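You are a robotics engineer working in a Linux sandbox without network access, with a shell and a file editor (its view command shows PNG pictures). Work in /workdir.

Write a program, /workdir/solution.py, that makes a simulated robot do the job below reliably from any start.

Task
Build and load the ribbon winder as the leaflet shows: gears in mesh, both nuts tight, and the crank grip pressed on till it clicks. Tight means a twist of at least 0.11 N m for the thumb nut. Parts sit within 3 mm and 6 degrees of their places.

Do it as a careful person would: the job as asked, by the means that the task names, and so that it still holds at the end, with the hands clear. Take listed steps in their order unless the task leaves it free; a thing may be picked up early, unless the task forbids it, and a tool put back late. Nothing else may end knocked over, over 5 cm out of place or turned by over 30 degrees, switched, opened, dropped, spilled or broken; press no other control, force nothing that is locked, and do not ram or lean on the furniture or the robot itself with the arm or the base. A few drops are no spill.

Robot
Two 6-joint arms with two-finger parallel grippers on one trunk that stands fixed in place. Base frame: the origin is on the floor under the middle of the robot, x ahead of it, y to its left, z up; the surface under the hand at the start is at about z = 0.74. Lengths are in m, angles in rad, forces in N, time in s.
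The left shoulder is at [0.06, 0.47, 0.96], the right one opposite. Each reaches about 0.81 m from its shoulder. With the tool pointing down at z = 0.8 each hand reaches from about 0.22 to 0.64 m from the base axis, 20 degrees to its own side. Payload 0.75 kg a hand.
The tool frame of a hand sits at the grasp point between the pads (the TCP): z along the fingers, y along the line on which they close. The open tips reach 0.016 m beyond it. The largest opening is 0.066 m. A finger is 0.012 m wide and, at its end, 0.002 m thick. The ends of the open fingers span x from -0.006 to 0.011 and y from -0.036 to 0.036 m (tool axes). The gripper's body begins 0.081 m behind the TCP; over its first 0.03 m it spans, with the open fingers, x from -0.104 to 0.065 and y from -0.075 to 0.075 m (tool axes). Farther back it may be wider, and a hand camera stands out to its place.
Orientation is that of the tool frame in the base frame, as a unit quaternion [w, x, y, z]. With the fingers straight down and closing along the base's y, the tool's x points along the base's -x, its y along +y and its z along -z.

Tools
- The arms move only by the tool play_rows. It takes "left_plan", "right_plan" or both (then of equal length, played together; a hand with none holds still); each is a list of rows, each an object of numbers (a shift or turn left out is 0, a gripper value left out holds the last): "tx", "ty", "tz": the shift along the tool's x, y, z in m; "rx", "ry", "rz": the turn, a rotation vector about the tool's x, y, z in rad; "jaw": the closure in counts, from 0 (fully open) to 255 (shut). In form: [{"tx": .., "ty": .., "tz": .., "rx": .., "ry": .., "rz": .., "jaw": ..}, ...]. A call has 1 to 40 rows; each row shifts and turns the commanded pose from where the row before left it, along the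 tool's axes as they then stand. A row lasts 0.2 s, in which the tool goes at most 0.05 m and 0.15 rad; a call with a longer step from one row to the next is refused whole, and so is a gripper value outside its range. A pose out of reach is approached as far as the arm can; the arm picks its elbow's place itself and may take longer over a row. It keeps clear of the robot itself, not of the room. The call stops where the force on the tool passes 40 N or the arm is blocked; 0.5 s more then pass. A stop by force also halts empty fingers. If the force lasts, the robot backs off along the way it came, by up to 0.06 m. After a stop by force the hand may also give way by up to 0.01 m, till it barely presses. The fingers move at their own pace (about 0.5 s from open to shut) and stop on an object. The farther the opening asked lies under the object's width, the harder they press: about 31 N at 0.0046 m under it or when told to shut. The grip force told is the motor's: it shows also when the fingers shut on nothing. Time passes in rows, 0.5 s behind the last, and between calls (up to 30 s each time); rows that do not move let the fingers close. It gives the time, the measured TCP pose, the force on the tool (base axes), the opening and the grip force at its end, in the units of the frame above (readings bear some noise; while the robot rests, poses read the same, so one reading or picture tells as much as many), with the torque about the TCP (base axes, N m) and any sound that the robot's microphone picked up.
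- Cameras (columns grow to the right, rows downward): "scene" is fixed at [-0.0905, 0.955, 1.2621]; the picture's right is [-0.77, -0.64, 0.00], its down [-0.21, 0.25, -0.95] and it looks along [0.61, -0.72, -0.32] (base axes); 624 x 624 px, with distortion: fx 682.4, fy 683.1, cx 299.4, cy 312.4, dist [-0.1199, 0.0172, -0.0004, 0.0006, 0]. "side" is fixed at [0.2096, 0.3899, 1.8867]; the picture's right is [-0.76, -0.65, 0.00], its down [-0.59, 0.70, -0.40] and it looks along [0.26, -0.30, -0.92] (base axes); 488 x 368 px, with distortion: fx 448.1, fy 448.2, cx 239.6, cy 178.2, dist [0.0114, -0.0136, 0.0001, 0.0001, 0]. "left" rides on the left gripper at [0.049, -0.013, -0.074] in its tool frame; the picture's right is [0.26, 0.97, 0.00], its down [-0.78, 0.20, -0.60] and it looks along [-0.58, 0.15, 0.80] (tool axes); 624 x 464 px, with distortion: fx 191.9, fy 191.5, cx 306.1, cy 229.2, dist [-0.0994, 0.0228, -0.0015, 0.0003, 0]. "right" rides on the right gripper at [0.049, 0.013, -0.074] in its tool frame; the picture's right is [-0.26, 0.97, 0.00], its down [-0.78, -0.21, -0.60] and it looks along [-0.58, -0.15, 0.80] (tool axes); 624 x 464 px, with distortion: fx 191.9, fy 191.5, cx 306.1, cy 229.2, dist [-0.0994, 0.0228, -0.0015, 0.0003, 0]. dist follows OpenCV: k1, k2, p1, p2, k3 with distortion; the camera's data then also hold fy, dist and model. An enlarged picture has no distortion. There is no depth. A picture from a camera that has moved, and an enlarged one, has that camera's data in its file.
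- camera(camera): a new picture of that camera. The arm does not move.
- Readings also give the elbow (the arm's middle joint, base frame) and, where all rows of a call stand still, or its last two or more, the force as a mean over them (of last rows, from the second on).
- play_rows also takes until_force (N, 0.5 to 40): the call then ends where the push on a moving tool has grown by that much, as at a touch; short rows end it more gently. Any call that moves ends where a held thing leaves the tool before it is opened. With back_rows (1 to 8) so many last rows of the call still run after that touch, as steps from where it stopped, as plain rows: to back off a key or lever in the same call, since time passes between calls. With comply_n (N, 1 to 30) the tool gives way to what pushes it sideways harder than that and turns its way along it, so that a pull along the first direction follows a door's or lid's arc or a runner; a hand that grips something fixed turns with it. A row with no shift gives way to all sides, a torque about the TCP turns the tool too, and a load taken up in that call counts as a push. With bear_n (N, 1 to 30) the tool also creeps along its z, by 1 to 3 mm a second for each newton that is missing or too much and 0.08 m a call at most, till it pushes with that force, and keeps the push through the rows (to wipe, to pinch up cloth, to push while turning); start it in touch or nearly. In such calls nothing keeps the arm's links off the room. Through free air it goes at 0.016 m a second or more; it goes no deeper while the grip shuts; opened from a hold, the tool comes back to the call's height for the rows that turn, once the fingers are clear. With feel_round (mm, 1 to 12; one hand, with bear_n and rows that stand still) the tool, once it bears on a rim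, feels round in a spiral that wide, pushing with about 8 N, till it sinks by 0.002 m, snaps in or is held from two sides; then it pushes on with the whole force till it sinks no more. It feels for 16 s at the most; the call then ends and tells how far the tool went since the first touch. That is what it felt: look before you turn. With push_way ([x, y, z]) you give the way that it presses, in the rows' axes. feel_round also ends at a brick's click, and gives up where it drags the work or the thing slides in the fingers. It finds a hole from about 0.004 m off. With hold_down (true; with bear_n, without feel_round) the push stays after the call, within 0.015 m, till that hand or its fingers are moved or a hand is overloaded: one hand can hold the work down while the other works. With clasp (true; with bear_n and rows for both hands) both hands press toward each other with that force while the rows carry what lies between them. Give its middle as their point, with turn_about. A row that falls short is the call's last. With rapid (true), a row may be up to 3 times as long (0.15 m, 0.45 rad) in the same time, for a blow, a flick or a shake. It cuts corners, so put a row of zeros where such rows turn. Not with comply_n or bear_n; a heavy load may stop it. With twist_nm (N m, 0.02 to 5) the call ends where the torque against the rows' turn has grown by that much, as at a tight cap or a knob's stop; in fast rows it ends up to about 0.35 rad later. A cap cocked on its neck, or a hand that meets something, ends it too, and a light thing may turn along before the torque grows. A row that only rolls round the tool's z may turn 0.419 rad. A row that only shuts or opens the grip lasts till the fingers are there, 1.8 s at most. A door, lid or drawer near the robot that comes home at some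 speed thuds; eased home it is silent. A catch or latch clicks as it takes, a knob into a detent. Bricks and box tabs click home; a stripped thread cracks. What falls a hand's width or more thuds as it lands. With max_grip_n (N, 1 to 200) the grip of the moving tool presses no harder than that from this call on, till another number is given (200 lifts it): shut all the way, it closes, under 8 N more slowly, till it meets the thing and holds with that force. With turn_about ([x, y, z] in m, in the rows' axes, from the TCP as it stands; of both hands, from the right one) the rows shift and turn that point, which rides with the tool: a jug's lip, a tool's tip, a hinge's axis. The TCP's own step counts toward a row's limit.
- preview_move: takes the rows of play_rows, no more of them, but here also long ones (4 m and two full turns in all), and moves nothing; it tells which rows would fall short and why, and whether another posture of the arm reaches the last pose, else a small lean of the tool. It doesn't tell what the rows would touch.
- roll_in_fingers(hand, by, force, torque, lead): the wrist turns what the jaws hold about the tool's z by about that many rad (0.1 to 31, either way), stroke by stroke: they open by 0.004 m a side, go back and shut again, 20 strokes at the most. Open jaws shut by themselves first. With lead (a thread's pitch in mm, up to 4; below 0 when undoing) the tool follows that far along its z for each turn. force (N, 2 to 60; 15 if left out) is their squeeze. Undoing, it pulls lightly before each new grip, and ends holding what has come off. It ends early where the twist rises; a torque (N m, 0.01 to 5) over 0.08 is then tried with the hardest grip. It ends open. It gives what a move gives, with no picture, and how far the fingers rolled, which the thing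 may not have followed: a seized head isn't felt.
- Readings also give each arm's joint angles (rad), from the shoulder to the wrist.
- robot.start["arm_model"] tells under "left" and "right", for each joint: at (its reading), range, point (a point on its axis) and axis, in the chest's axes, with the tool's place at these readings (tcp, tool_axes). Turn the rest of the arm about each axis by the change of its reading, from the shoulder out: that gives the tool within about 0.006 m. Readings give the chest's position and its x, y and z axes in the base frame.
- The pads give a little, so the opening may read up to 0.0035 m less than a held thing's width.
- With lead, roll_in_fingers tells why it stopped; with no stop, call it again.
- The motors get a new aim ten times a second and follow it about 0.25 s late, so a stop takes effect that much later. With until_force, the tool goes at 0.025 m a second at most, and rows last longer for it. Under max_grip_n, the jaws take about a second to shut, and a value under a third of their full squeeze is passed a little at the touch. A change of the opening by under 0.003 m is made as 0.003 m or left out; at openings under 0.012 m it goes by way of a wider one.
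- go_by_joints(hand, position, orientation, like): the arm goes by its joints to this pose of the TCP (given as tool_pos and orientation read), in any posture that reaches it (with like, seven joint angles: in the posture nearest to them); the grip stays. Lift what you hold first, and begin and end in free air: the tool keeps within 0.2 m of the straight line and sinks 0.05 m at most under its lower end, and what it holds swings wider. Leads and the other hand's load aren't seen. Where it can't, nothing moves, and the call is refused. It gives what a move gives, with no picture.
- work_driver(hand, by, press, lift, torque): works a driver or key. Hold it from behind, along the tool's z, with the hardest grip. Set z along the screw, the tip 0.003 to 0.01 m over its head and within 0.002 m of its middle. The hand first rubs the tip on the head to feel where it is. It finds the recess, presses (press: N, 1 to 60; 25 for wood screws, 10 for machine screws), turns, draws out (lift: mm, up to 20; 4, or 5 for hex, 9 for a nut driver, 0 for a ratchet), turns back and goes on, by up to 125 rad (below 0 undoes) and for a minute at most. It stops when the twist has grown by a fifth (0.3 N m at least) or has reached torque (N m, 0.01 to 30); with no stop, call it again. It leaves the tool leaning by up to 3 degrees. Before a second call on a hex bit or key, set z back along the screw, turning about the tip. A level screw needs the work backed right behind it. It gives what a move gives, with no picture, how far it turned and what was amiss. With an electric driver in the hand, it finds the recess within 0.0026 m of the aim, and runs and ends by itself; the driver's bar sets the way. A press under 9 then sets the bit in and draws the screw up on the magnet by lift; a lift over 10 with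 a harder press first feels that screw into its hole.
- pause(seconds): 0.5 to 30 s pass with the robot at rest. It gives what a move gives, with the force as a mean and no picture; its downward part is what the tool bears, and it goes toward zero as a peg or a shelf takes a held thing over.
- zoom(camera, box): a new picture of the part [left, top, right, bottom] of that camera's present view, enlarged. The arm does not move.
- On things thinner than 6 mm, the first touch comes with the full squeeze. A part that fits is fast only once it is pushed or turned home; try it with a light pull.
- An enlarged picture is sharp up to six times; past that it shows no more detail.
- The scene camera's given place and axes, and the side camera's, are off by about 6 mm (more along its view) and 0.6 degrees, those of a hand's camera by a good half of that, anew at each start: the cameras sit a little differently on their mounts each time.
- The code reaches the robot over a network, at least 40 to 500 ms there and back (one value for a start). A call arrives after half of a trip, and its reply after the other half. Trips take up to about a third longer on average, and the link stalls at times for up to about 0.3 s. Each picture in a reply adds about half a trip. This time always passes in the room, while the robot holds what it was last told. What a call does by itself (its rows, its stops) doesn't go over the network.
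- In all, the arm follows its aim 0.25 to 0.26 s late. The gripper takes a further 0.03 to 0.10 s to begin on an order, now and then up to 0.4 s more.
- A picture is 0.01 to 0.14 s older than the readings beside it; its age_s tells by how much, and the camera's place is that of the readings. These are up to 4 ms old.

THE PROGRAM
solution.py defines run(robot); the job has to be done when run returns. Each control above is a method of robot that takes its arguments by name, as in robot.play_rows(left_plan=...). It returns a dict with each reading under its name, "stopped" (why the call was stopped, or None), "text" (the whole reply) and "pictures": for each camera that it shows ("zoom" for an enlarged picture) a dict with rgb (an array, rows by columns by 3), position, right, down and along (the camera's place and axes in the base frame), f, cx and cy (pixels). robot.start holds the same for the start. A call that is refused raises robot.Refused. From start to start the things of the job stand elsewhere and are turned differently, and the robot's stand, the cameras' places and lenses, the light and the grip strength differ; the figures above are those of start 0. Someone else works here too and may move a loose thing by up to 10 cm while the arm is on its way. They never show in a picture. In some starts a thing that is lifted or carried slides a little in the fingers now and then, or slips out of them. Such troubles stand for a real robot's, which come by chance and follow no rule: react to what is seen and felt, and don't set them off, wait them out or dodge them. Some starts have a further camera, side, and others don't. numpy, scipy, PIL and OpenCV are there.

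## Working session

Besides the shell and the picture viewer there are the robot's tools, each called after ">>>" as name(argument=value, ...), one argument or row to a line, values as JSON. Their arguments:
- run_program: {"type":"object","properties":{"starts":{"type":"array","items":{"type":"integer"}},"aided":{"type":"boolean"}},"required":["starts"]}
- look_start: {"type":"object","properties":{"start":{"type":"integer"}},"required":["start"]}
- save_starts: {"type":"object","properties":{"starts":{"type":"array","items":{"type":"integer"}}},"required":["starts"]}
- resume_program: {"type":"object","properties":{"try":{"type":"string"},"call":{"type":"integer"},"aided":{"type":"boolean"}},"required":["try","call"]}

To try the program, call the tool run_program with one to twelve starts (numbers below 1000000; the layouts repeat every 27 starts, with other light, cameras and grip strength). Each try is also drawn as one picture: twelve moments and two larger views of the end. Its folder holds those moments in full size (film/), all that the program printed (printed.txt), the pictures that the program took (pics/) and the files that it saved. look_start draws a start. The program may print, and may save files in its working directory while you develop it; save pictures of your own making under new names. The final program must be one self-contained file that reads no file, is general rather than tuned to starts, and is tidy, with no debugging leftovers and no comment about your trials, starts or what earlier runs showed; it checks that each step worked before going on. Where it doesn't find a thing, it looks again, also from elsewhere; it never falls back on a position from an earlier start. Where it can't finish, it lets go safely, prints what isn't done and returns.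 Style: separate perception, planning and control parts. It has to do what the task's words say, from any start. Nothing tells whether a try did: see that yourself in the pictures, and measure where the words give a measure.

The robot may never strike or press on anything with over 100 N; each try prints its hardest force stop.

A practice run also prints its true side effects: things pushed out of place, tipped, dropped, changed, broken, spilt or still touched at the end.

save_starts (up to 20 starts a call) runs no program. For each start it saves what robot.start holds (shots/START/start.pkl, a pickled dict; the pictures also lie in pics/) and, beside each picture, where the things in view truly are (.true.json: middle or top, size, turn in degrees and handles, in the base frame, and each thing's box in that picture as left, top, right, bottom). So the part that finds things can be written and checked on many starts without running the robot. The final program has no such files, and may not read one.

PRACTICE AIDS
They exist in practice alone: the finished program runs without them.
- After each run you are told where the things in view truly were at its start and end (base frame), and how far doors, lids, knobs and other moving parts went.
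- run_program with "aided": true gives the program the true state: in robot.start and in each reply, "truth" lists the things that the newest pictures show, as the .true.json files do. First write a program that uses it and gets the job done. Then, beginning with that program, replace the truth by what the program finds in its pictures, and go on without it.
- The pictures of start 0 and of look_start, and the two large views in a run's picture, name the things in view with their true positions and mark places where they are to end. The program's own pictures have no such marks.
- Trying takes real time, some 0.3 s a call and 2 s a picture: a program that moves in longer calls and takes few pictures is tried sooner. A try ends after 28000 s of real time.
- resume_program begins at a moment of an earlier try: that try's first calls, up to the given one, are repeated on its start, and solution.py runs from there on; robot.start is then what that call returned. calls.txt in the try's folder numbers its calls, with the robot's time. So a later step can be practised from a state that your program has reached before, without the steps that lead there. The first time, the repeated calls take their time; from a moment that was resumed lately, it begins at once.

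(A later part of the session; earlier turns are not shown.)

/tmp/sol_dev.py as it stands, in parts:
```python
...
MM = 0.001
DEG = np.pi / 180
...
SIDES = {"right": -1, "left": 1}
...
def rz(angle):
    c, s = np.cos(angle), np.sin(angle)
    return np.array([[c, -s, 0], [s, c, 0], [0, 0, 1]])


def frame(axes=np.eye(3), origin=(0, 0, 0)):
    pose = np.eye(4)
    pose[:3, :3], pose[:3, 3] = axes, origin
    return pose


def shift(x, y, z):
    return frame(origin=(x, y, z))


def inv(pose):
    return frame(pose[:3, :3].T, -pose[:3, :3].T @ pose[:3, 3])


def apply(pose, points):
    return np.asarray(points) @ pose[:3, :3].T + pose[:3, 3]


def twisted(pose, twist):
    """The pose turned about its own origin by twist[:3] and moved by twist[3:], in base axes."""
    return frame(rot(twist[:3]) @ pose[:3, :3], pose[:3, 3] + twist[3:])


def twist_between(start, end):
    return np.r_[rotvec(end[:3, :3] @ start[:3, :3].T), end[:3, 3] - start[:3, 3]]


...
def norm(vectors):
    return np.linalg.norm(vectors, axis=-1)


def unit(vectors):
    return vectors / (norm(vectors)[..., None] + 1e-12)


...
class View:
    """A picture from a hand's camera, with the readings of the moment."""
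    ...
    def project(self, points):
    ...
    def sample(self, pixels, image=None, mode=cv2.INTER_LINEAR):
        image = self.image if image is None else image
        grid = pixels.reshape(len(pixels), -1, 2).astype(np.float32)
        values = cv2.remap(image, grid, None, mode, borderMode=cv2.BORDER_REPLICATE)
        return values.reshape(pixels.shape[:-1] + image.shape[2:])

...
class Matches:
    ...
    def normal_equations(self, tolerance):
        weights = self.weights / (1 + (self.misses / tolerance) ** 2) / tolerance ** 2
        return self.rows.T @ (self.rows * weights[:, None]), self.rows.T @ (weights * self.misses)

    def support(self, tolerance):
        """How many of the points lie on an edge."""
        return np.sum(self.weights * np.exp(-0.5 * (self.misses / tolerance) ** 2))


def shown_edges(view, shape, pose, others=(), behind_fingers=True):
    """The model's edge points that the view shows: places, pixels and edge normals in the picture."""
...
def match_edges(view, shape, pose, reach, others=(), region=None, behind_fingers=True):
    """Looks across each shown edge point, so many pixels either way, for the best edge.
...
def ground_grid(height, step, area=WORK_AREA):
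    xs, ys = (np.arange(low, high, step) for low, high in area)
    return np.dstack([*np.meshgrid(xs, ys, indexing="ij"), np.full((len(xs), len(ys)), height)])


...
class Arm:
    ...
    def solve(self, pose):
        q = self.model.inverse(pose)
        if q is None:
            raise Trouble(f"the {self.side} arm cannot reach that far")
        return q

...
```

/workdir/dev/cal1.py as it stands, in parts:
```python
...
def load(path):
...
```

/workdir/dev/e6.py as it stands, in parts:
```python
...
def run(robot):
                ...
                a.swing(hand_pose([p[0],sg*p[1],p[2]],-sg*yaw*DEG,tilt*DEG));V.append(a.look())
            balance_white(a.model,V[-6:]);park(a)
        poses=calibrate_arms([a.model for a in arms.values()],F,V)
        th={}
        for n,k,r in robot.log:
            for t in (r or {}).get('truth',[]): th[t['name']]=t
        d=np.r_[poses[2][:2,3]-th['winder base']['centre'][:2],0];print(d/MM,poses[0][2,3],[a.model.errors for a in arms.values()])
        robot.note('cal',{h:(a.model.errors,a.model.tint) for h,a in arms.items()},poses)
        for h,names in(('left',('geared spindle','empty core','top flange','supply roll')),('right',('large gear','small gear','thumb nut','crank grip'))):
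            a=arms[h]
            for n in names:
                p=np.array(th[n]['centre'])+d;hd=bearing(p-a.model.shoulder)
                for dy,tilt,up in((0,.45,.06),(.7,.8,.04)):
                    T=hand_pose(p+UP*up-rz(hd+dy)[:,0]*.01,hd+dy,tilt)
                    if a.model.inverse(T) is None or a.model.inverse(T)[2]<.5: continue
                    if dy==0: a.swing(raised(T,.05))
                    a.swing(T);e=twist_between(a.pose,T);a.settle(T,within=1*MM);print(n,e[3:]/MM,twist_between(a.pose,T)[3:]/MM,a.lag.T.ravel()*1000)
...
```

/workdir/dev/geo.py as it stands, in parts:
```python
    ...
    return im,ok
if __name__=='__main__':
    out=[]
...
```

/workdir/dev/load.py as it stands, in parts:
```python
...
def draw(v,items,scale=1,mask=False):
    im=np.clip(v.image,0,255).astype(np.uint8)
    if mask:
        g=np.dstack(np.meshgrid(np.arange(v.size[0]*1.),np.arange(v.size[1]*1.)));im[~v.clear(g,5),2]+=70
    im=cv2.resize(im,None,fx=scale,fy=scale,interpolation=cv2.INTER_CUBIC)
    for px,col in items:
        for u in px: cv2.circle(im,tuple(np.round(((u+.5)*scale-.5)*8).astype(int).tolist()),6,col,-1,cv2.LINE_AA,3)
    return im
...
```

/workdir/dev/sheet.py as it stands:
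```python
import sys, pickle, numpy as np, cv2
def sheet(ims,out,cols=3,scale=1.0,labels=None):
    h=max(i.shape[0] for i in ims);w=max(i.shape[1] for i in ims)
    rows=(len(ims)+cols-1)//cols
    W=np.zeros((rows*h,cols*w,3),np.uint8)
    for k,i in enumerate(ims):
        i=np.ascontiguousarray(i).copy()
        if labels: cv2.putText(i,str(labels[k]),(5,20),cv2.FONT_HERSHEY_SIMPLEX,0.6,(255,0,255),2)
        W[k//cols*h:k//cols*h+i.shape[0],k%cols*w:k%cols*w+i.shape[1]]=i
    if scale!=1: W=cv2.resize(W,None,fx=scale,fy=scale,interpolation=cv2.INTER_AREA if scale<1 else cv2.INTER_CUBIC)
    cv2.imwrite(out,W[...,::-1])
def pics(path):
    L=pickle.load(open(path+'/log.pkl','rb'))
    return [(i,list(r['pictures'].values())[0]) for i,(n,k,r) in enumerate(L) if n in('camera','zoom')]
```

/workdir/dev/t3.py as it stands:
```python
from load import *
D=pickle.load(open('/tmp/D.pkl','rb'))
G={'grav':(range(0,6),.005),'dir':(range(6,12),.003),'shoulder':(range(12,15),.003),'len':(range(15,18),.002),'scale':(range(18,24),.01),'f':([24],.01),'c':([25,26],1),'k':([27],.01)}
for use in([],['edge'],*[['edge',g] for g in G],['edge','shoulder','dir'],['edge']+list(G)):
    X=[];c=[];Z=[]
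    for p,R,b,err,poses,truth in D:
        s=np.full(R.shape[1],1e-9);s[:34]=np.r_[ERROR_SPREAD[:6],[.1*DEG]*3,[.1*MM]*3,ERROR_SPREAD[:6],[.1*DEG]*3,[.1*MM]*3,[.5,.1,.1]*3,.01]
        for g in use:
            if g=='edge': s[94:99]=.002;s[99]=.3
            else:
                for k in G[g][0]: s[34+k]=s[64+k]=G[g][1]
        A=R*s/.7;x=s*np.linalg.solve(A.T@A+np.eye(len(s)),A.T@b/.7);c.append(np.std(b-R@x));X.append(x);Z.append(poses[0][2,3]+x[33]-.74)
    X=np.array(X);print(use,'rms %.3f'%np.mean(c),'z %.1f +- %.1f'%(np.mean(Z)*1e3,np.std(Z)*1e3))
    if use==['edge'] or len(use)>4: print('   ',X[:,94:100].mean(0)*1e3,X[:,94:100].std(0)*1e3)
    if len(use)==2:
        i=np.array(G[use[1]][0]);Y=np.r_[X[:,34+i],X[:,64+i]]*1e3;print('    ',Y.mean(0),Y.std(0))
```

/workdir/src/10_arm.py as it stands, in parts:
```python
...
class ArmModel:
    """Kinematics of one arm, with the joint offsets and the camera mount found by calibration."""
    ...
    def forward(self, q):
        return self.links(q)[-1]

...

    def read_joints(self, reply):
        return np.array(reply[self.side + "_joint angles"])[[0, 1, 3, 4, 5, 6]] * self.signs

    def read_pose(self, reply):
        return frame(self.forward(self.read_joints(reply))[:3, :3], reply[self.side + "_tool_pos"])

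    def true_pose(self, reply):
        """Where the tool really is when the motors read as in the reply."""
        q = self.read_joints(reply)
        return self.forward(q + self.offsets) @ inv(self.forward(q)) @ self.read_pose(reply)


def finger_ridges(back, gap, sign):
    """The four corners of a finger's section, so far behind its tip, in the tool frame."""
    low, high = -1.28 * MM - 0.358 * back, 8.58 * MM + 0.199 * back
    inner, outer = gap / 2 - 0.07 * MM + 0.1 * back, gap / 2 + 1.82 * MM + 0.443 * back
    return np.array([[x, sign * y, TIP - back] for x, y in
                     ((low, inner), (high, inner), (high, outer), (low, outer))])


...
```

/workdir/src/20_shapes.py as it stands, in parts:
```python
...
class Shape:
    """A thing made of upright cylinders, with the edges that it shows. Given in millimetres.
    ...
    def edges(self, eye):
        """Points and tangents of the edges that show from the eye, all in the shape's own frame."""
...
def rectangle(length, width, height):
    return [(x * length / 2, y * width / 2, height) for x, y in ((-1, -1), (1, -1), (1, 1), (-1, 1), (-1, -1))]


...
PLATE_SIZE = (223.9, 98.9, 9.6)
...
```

```bash
cd /workdir; python - <<'E'
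s=open('src/10_arm.py').read()
a=s.index('    def read_joints');b=s.index('def finger_ridges')
s=s[:a]+'''    def read_pose(self, reply):
        w, x, y, z = reply[self.side + "_orientation"]
        return frame(Rotation.from_quat([x, y, z, w]).as_matrix(), reply[self.side + "_tool_pos"])

    def read_joints(self, reply):
        return np.array(reply[self.side + "_joint angles"])[[0, 1, 3, 4, 5, 6]] * self.signs

    def true_pose(self, reply):
        """Where the tool really is when the motors read as in the reply."""
        q = self.read_joints(reply)
        return self.forward(q + self.offsets) @ inv(self.forward(q)) @ self.read_pose(reply)


'''+s[b:]
open('src/10_arm.py','w').write(s)
E
python dev/t2.py; python dev/t3.py | sed -n '1,3p;20,22p'
cat >> dev/load.py <<'E'
def load_views(path):
    "all views of a run with the logged calibration; each has .tag (last note) and .i"
    L=pickle.load(open(path+'/log.pkl','rb'));S=L[0][2];M={h:ArmModel(h,S) for h in SIDES};last=S;V=[];tag=None;poses=None
    for n,a,r in L:
        if n=='note' and a[0]=='cal':
            poses=a[2]
            for h in M: M[h].errors,M[h].tint=a[1][h]
    for i,(n,a,r) in enumerate(L):
        if n=='note': tag=a
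        elif 'time_s' in r: last=r
        if n in('camera','zoom') and a['camera'] in M:
            v=View(list(r['pictures'].values())[0],M[a['camera']],last);v.tag=tag;v.i=i;v.kind=n;V.append(v)
    return M,V,poses,L
E
cat > dev/t.py <<'E'
from load import *
M,V,poses,L=load_views('runs/008_start1');V=[v for v in V if v.tag and v.tag[0]=='part']
print([(v.size.tolist(),round(v.focal[0])) for v in V])
sheet([cv2.resize(draw(v,[]),(400,400)) for v in V],'/tmp/a.png',4)
E
python dev/t.py
```

```text
[] rms 0.326 z 0.0 +- 1.9
['edge'] rms 0.315 z -0.2 +- 1.8
    [-0.13  0.07 -0.26  0.05 -0.07 28.94] [ 0.2   0.26  0.18  0.31  0.23 70.5 ]
['edge', 'shoulder', 'dir'] rms 0.265 z -0.6 +- 1.7
['edge', 'grav', 'dir', 'shoulder', 'len', 'scale', 'f', 'c', 'k'] rms 0.233 z -0.9 +- 1.7
    [ 0.09  0.34 -0.36  0.29 -0.14 15.39] [ 0.28  0.25  0.13  0.21  0.16 46.43]
[([624, 458], 687), ([624, 458], 582), ([624, 458], 693), ([624, 458], 580), ([624, 458], 695), ([624, 458], 588), ([624, 458], 693), ([624, 458], 579), ([624, 458], 727), ([624, 458], 623), ([624, 458], 736), ([624, 458], 626), ([624, 458], 789), ([624, 458], 792), ([624, 458], 726), ([624, 458], 624)]
```

View /tmp/a.png

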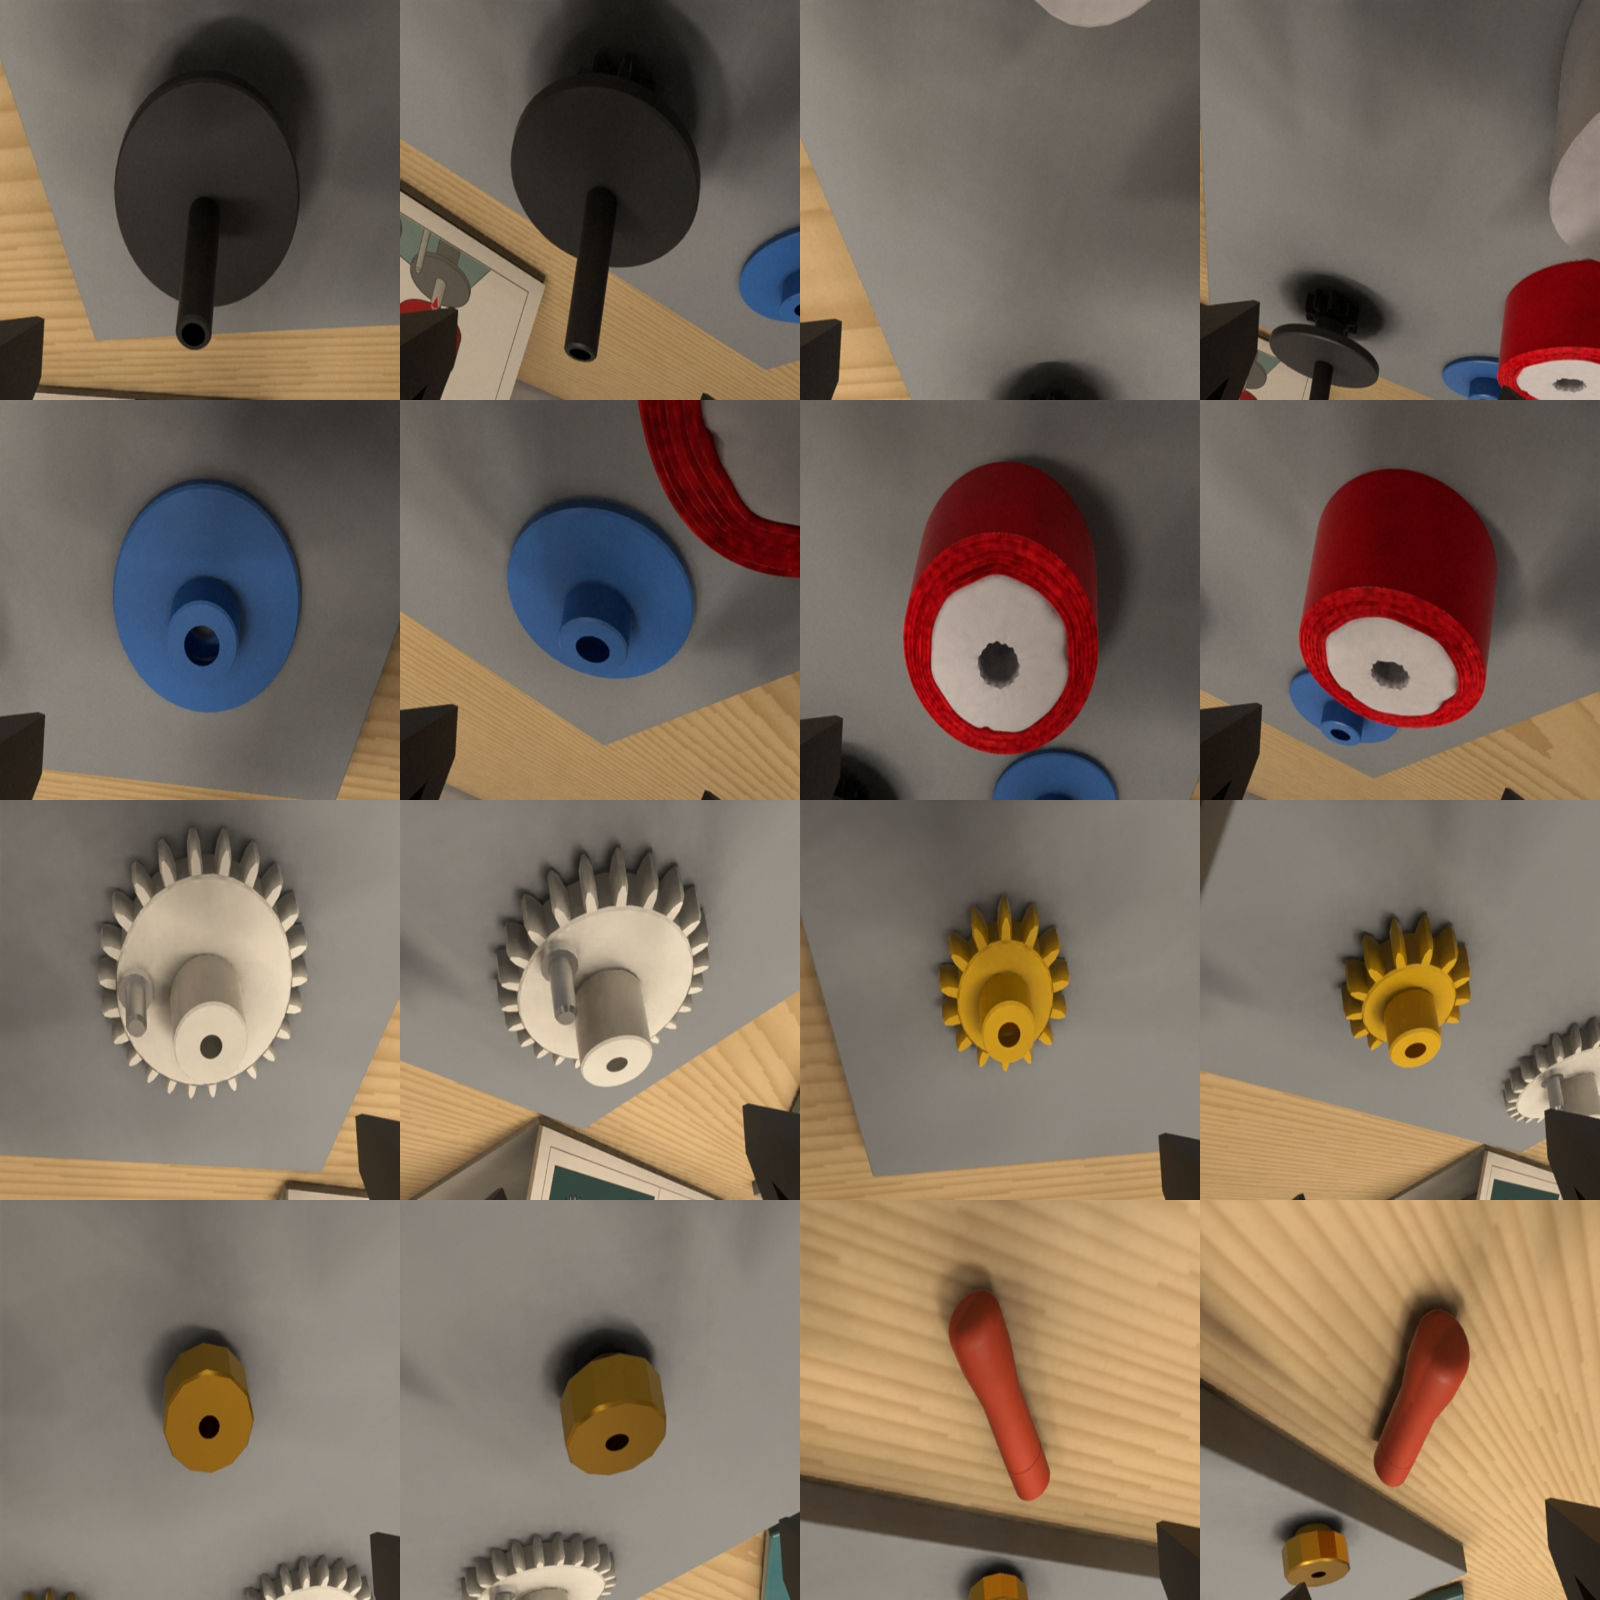

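```bash
cd /workdir; python - <<'E'
import json
for t in json.load(open('/workdir/shots/13/pics/000_scene.true.json'))['things'] if isinstance(json.load(open('/workdir/shots/13/pics/000_scene.true.json')),dict) and 'things' in json.load(open('/workdir/shots/13/pics/000_scene.true.json')) else json.load(open('/workdir/shots/13/pics/000_scene.true.json')):
    print(t['name'],t['size'],end='; ')
E
cat >> src/20_shapes.py <<'E'

CRANK_X, IDLER_X, SPINDLE_X, SUPPLY_X = 72.4, 24.4, -6.1, -77.0
BASE = Shape(
    solids=[(7, 9.6, 13, x) for x in (CRANK_X, IDLER_X, SPINDLE_X)]
    + [(3, 13, 37.5, CRANK_X), (2.5, 37.5, 46.5, CRANK_X), (3, 13, 30, IDLER_X), (3, 13, 76.5, SPINDLE_X),
       (2.5, 76.5, 85, SPINDLE_X), (9, 9.6, 35, SUPPLY_X), (26, 35, 38, SUPPLY_X), (4.5, 38, 69, SUPPLY_X),
       (2.5, 9.6, 69, -40.5, -38)],
    rims=[(7, 13, x) for x in (CRANK_X, IDLER_X, SPINDLE_X)] + [(26, 38, SUPPLY_X), (26, 35, SUPPLY_X)],
    paths=[rectangle(*PLATE_SIZE)], step=3.5)
PIN_X = 22.0
LARGE_GEAR = Shape(solids=[(32, 2, 6), (26.3, 0, 8), (11, 8, 24), (5, 8, 10, PIN_X), (3, 10, 22, PIN_X)],
                   rims=[(26.3, 8), (11, 8), (11, 24), (3.25, 24), (2.5, 22, PIN_X)], step=1.5)
SMALL_GEAR = Shape(solids=[(19.6, 2, 6), (14.4, 0, 8), (8, 8, 18)], rims=[(14.4, 8), (8, 8), (8, 18), (3.25, 18)], step=1.5)
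SPINDLE = Shape(solids=[(14.5, 2, 6), (28.5, 22, 25), (5, 25, 63)],
                rims=[(28.5, 22), (28.5, 25), (5, 25), (5, 62), (3.25, 63)], step=1.5)
CORE = Shape(solids=[(20.3, 0, 25)], rims=[(20.3, 0), (20.3, 25), (6, 25)], step=1.5)
FLANGE = Shape(solids=[(28.5, 0, 3), (10.8, 3, 12)], rims=[(28.5, 0), (28.5, 3), (10.8, 3), (10.8, 12), (5.3, 12)], step=1.5)
ROLL = Shape(solids=[(28.5, 0, 25)], rims=[(28.5, 0), (28.5, 25), (6, 25)], step=1.5)
NUT = Shape(solids=[(7, 0, 4), (12.3, 4, 13)], rims=[(12.3, 4), (12.3, 13), (2.8, 13)], step=1.5)
E
cat > src/40_fit.py <<'E'

# ======================================================================================
# Perception: poses of things
# ======================================================================================

def spread_of(turn=0.0, lean=0.0, side=0.0, height=0.0):
    """How far a pose may be off, in degrees and millimetres, as a twist in base axes."""
    return np.maximum([lean * DEG, lean * DEG, turn * DEG, side * MM, side * MM, height * MM], 1e-7)


def pixels_per_metre(view, pose):
    return view.focal[0] / norm(pose[:3, 3] - view.eye)


def refine(views, shape, guess, spread, reaches=(2.5, 1.5, 1.0, 0.7, 0.5, 0.5), others=(), start=None):
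    """Fits a pose to the edges in the views, looking so many millimetres round the model each time."""
    pose = guess if start is None else start
    for reach in reaches:
        matrix = np.diag(spread ** -2.0)
        vector = matrix @ twist_between(pose, guess)
        for view in views:
            pixels = max(1.5, reach * MM * pixels_per_metre(view, pose))
            own_matrix, own_vector = match_edges(view, shape, pose, pixels, others).normal_equations(max(0.6, pixels / 3))
            matrix, vector = matrix + own_matrix / 3, vector + own_vector / 3
        pose = twisted(pose, np.linalg.solve(matrix, vector))
    return pose

E
cat > dev/dims.py <<'E'
from load import *
def slide(v,shape,T,r=0.012,others=()):
    best=[]
    P,px,n=shown_edges(v,shape,T,others);gx,gy=(cv2.Sobel(cv2.GaussianBlur(np.sqrt(v.image),(0,0),1.5),cv2.CV_32F,*d) for d in((1,0),(0,1)))
    D=ground_grid(0,.001,((-r,r),)*2).reshape(-1,3);u=v.project(P[None]+D[:,None]);s=np.minimum(norm(v.sample(u,gx)*n[:,:1]+v.sample(u,gy)*n[:,1:]),3).sum(1)
    return shift(*D[s.argmax()])@T
def dims(groups,shape,centres=((0,0),),free=True):
    "groups: list of (views,pose). solves per rim dr,dz and per side dr"
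    keys={};rows=[];N=sum(len(g[0]) for g in groups)
    for gi,(V,T) in enumerate(groups):
        for v in V:
            m=match_edges(v,shape,T,max(2,.0006*pixels_per_metre(v,T)));P,px,n=shown_edges(v,shape,T);loc=apply(inv(T),P)/MM
            pts,tan=shape.edges(apply(inv(T),v.eye))
            for i in np.where(m.weights>.4)[0]:
                t=tan[norm(pts/MM-loc[i]).argmin()];c=min(centres,key=lambda c:abs((loc[i,:2]-c)@t[:2]) if abs(t[2])<.5 else norm(loc[i,:2]-c));d=np.r_[loc[i,:2]-c,0]
                k=(c,round(norm(d),1),round(loc[i,2],1) if abs(t[2])<.5 else 'side');j=keys.setdefault(k,len(keys))
                rows.append((gi,j,m.rows[i],m.rows[i,3:]@T[:3,:3]@unit(d),m.rows[i,3:]@T[:3,2],m.misses[i],m.weights[i]))
    G=len(groups);A=np.zeros((len(rows),6*G+2*len(keys)));b=np.array([r[5] for r in rows]);w=np.array([r[6] for r in rows])
    for i,(gi,j,r,a,c,_,_) in enumerate(rows): A[i,6*gi:6*gi+6]=r;A[i,6*G+2*j:6*G+2*j+2]=a,c
    s=np.r_[np.tile(spread_of(5,.2,3,.3),G),[.002]*2*len(keys)];x=np.zeros(A.shape[1])
    for it in range(8):
        W=w/(1+((b-A@x)/.7)**2)/4;H=A.T@(A*W[:,None])+np.diag(s**-2);x=np.linalg.solve(H,A.T@(W*b))
    J=np.array([r[1] for r in rows])
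    for k,j in keys.items():
        if (J==j).sum()>3: print('   ',k,'n',(J==j).sum(),'r %.2f'%(k[1]+x[6*G+2*j]/MM),'' if k[2]=='side' else 'z %.2f'%(k[2]+x[6*G+2*j+1]/MM),'res %.2f'%np.median(abs(b-A@x)[J==j]))
    print('    dz',x[5:6*G:6]/MM,[round(T[2,3]/MM,1) for V,T in groups])
if __name__=='__main__':
  R=[load_views(p) for p in('runs/008_start1','runs/008_start4')];ims=[]
  for n,sh in(('geared spindle',SPINDLE),('empty core',CORE),('top flange',FLANGE),('supply roll',ROLL),('large gear',LARGE_GEAR),('small gear',SMALL_GEAR),('thumb nut',NUT)):
    print(n);G=[]
    for k,(M,V,poses,L) in enumerate(R):
        if (n,k) in(('empty core',0),('top flange',1)): continue
        V=[v for v in V if v.tag and v.tag[:2]==('part',n)];p=V[0].tag[2];T=slide(V[0],sh,frame(rz(-np.pi/2+(np.pi if n=='large gear' else 0)),[p[0],p[1],poses[0][2,3]+.014]))
        if n=='large gear':
            T=refine(V,sh,T,spread_of(0,0,5,2));T=max((T@frame(rz(a)) for a in np.arange(0,360,3)*DEG),key=lambda T:sum(match_edges(v,sh,T,4).support(2) for v in V))
        T=refine(V,sh,T,spread_of(5,.2,5,2));G.append((V,T))
        v=V[0];u=v.project(T[None,:3,3]+[0,0,.012])[0];im=draw(v,[(shown_edges(v,sh,T)[1],(0,255,0))],1.0)
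        if len(G)==1: ims.append(im[:,100:524])
    dims(G,sh,((0,0),(PIN_X,0)) if n=='large gear' else((0,0),))
  sheet(ims,'/tmp/a.png',4)
E
python dev/dims.py
```

```text
winder base [0.225, 0.1, 0.085]; large gear [0.064, 0.064, 0.024]; small gear [0.039, 0.039, 0.018]; geared spindle [0.057, 0.057, 0.063]; empty core [0.04, 0.04, 0.025]; top flange [0.057, 0.057, 0.012]; supply roll [0.057, 0.057, 0.025]; thumb nut [0.025, 0.025, 0.013]; thumb nut [0.025, 0.025, 0.013]; crank grip [0.015, 0.015, 0.05]; spool board [0.23, 0.26, 0.014]; gear board [0.23, 0.26, 0.014]; geared spindle
    ((0, 0), np.float64(28.5), np.float64(22.0)) n 81 r 28.54 z 22.01 res 0.51
    ((0, 0), np.float64(28.5), np.float64(25.0)) n 131 r 28.64 z 25.00 res 0.41
    ((0, 0), np.float64(5.0), np.float64(25.0)) n 31 r 4.94 z 24.58 res 0.98
    ((0, 0), np.float64(5.0), np.float64(62.0)) n 34 r 4.95 z 62.24 res 0.95
    ((0, 0), np.float64(3.3), np.float64(63.0)) n 28 r 3.21 z 63.01 res 0.53
    ((0, 0), np.float64(3.2), np.float64(63.0)) n 13 r 3.13 z 63.09 res 0.79
    ((0, 0), np.float64(5.0), 'side') n 186 r 4.89  res 0.36
    dz [ 0.03 -0.03] [np.float64(756.8), np.float64(753.0)]
empty core
    ((0, 0), np.float64(20.3), np.float64(0.0)) n 34 r 20.53 z -0.21 res 0.50
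    ((0, 0), np.float64(20.3), np.float64(25.0)) n 60 r 20.30 z 25.03 res 1.13
    ((0, 0), np.float64(6.0), np.float64(25.0)) n 33 r 6.21 z 24.67 res 1.31
    ((0, 0), np.float64(20.3), 'side') n 51 r 20.31  res 0.43
    dz [-0.01] [np.float64(753.4)]
top flange
    ((0, 0), np.float64(28.5), np.float64(0.0)) n 44 r 28.77 z -0.03 res 0.34
    ((0, 0), np.float64(28.5), np.float64(3.0)) n 99 r 28.60 z 2.84 res 0.75
    ((0, 0), np.float64(10.8), np.float64(3.0)) n 44 r 10.82 z 2.99 res 0.57
    ((0, 0), np.float64(10.8), np.float64(12.0)) n 51 r 11.18 z 11.96 res 0.97
    ((0, 0), np.float64(5.3), np.float64(12.0)) n 44 r 5.37 z 11.83 res 0.56
    ((0, 0), np.float64(10.8), 'side') n 19 r 10.86  res 0.83
    dz [-0.01] [np.float64(755.3)]
supply roll
    ((0, 0), np.float64(28.5), np.float64(0.0)) n 50 r 28.46 z 0.43 res 0.35
    ((0, 0), np.float64(28.5), np.float64(25.0)) n 180 r 28.47 z 24.90 res 0.64
    ((0, 0), np.float64(6.0), np.float64(25.0)) n 81 r 5.98 z 25.15 res 0.87
    ((0, 0), np.float64(28.5), 'side') n 105 r 28.47  res 0.34
    dz [0.   0.01] [np.float64(754.5), np.float64(752.7)]
large gear
    ((0, 0), np.float64(26.3), np.float64(8.0)) n 131 r 26.39 z 8.22 res 0.52
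    ((0, 0), np.float64(11.0), np.float64(8.0)) n 78 r 11.05 z 8.06 res 0.84
    ((0, 0), np.float64(11.0), np.float64(24.0)) n 159 r 11.07 z 23.80 res 0.49
    ((0, 0), np.float64(3.3), np.float64(24.0)) n 22 r 3.28 z 24.22 res 0.22
    ((0, 0), np.float64(3.2), np.float64(24.0)) n 30 r 3.17 z 24.24 res 0.32
    ((0, 0), np.float64(24.5), np.float64(22.0)) n 4 r 24.47 z 21.90 res 0.31
    ((22.0, 0), np.float64(2.5), np.float64(22.0)) n 43 r 2.41 z 21.91 res 1.12
    ((0, 0), np.float64(26.3), 'side') n 4 r 26.45  res 1.83
    ((0, 0), np.float64(11.0), 'side') n 61 r 10.92  res 0.59
    ((22.0, 0), np.float64(3.0), 'side') n 55 r 2.97  res 0.43
    dz [ 0.03 -0.03] [np.float64(755.1), np.float64(751.1)]
small gear
    ((0, 0), np.float64(14.4), np.float64(8.0)) n 174 r 14.53 z 7.76 res 0.29
    ((0, 0), np.float64(8.0), np.float64(8.0)) n 69 r 7.90 z 7.91 res 0.53
    ((0, 0), np.float64(8.0), np.float64(18.0)) n 122 r 8.06 z 17.84 res 0.23
    ((0, 0), np.float64(3.2), np.float64(18.0)) n 22 r 3.21 z 18.35 res 0.15
    ((0, 0), np.float64(3.3), np.float64(18.0)) n 34 r 3.28 z 18.36 res 0.14
    ((0, 0), np.float64(14.4), 'side') n 8 r 14.51  res 0.30
    ((0, 0), np.float64(8.0), 'side') n 39 r 7.97  res 0.42
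    dz [ 0.05 -0.05] [np.float64(754.6), np.float64(751.8)]
thumb nut
    ((0, 0), np.float64(12.3), np.float64(4.0)) n 84 r 12.23 z 4.21 res 1.01
    ((0, 0), np.float64(12.3), np.float64(13.0)) n 185 r 12.20 z 12.88 res 0.93
    ((0, 0), np.float64(2.8), np.float64(13.0)) n 56 r 2.82 z 12.89 res 0.88
    ((0, 0), np.float64(12.3), 'side') n 36 r 12.26  res 1.36
    dz [-0.05  0.05] [np.float64(754.2), np.float64(751.9)]
```

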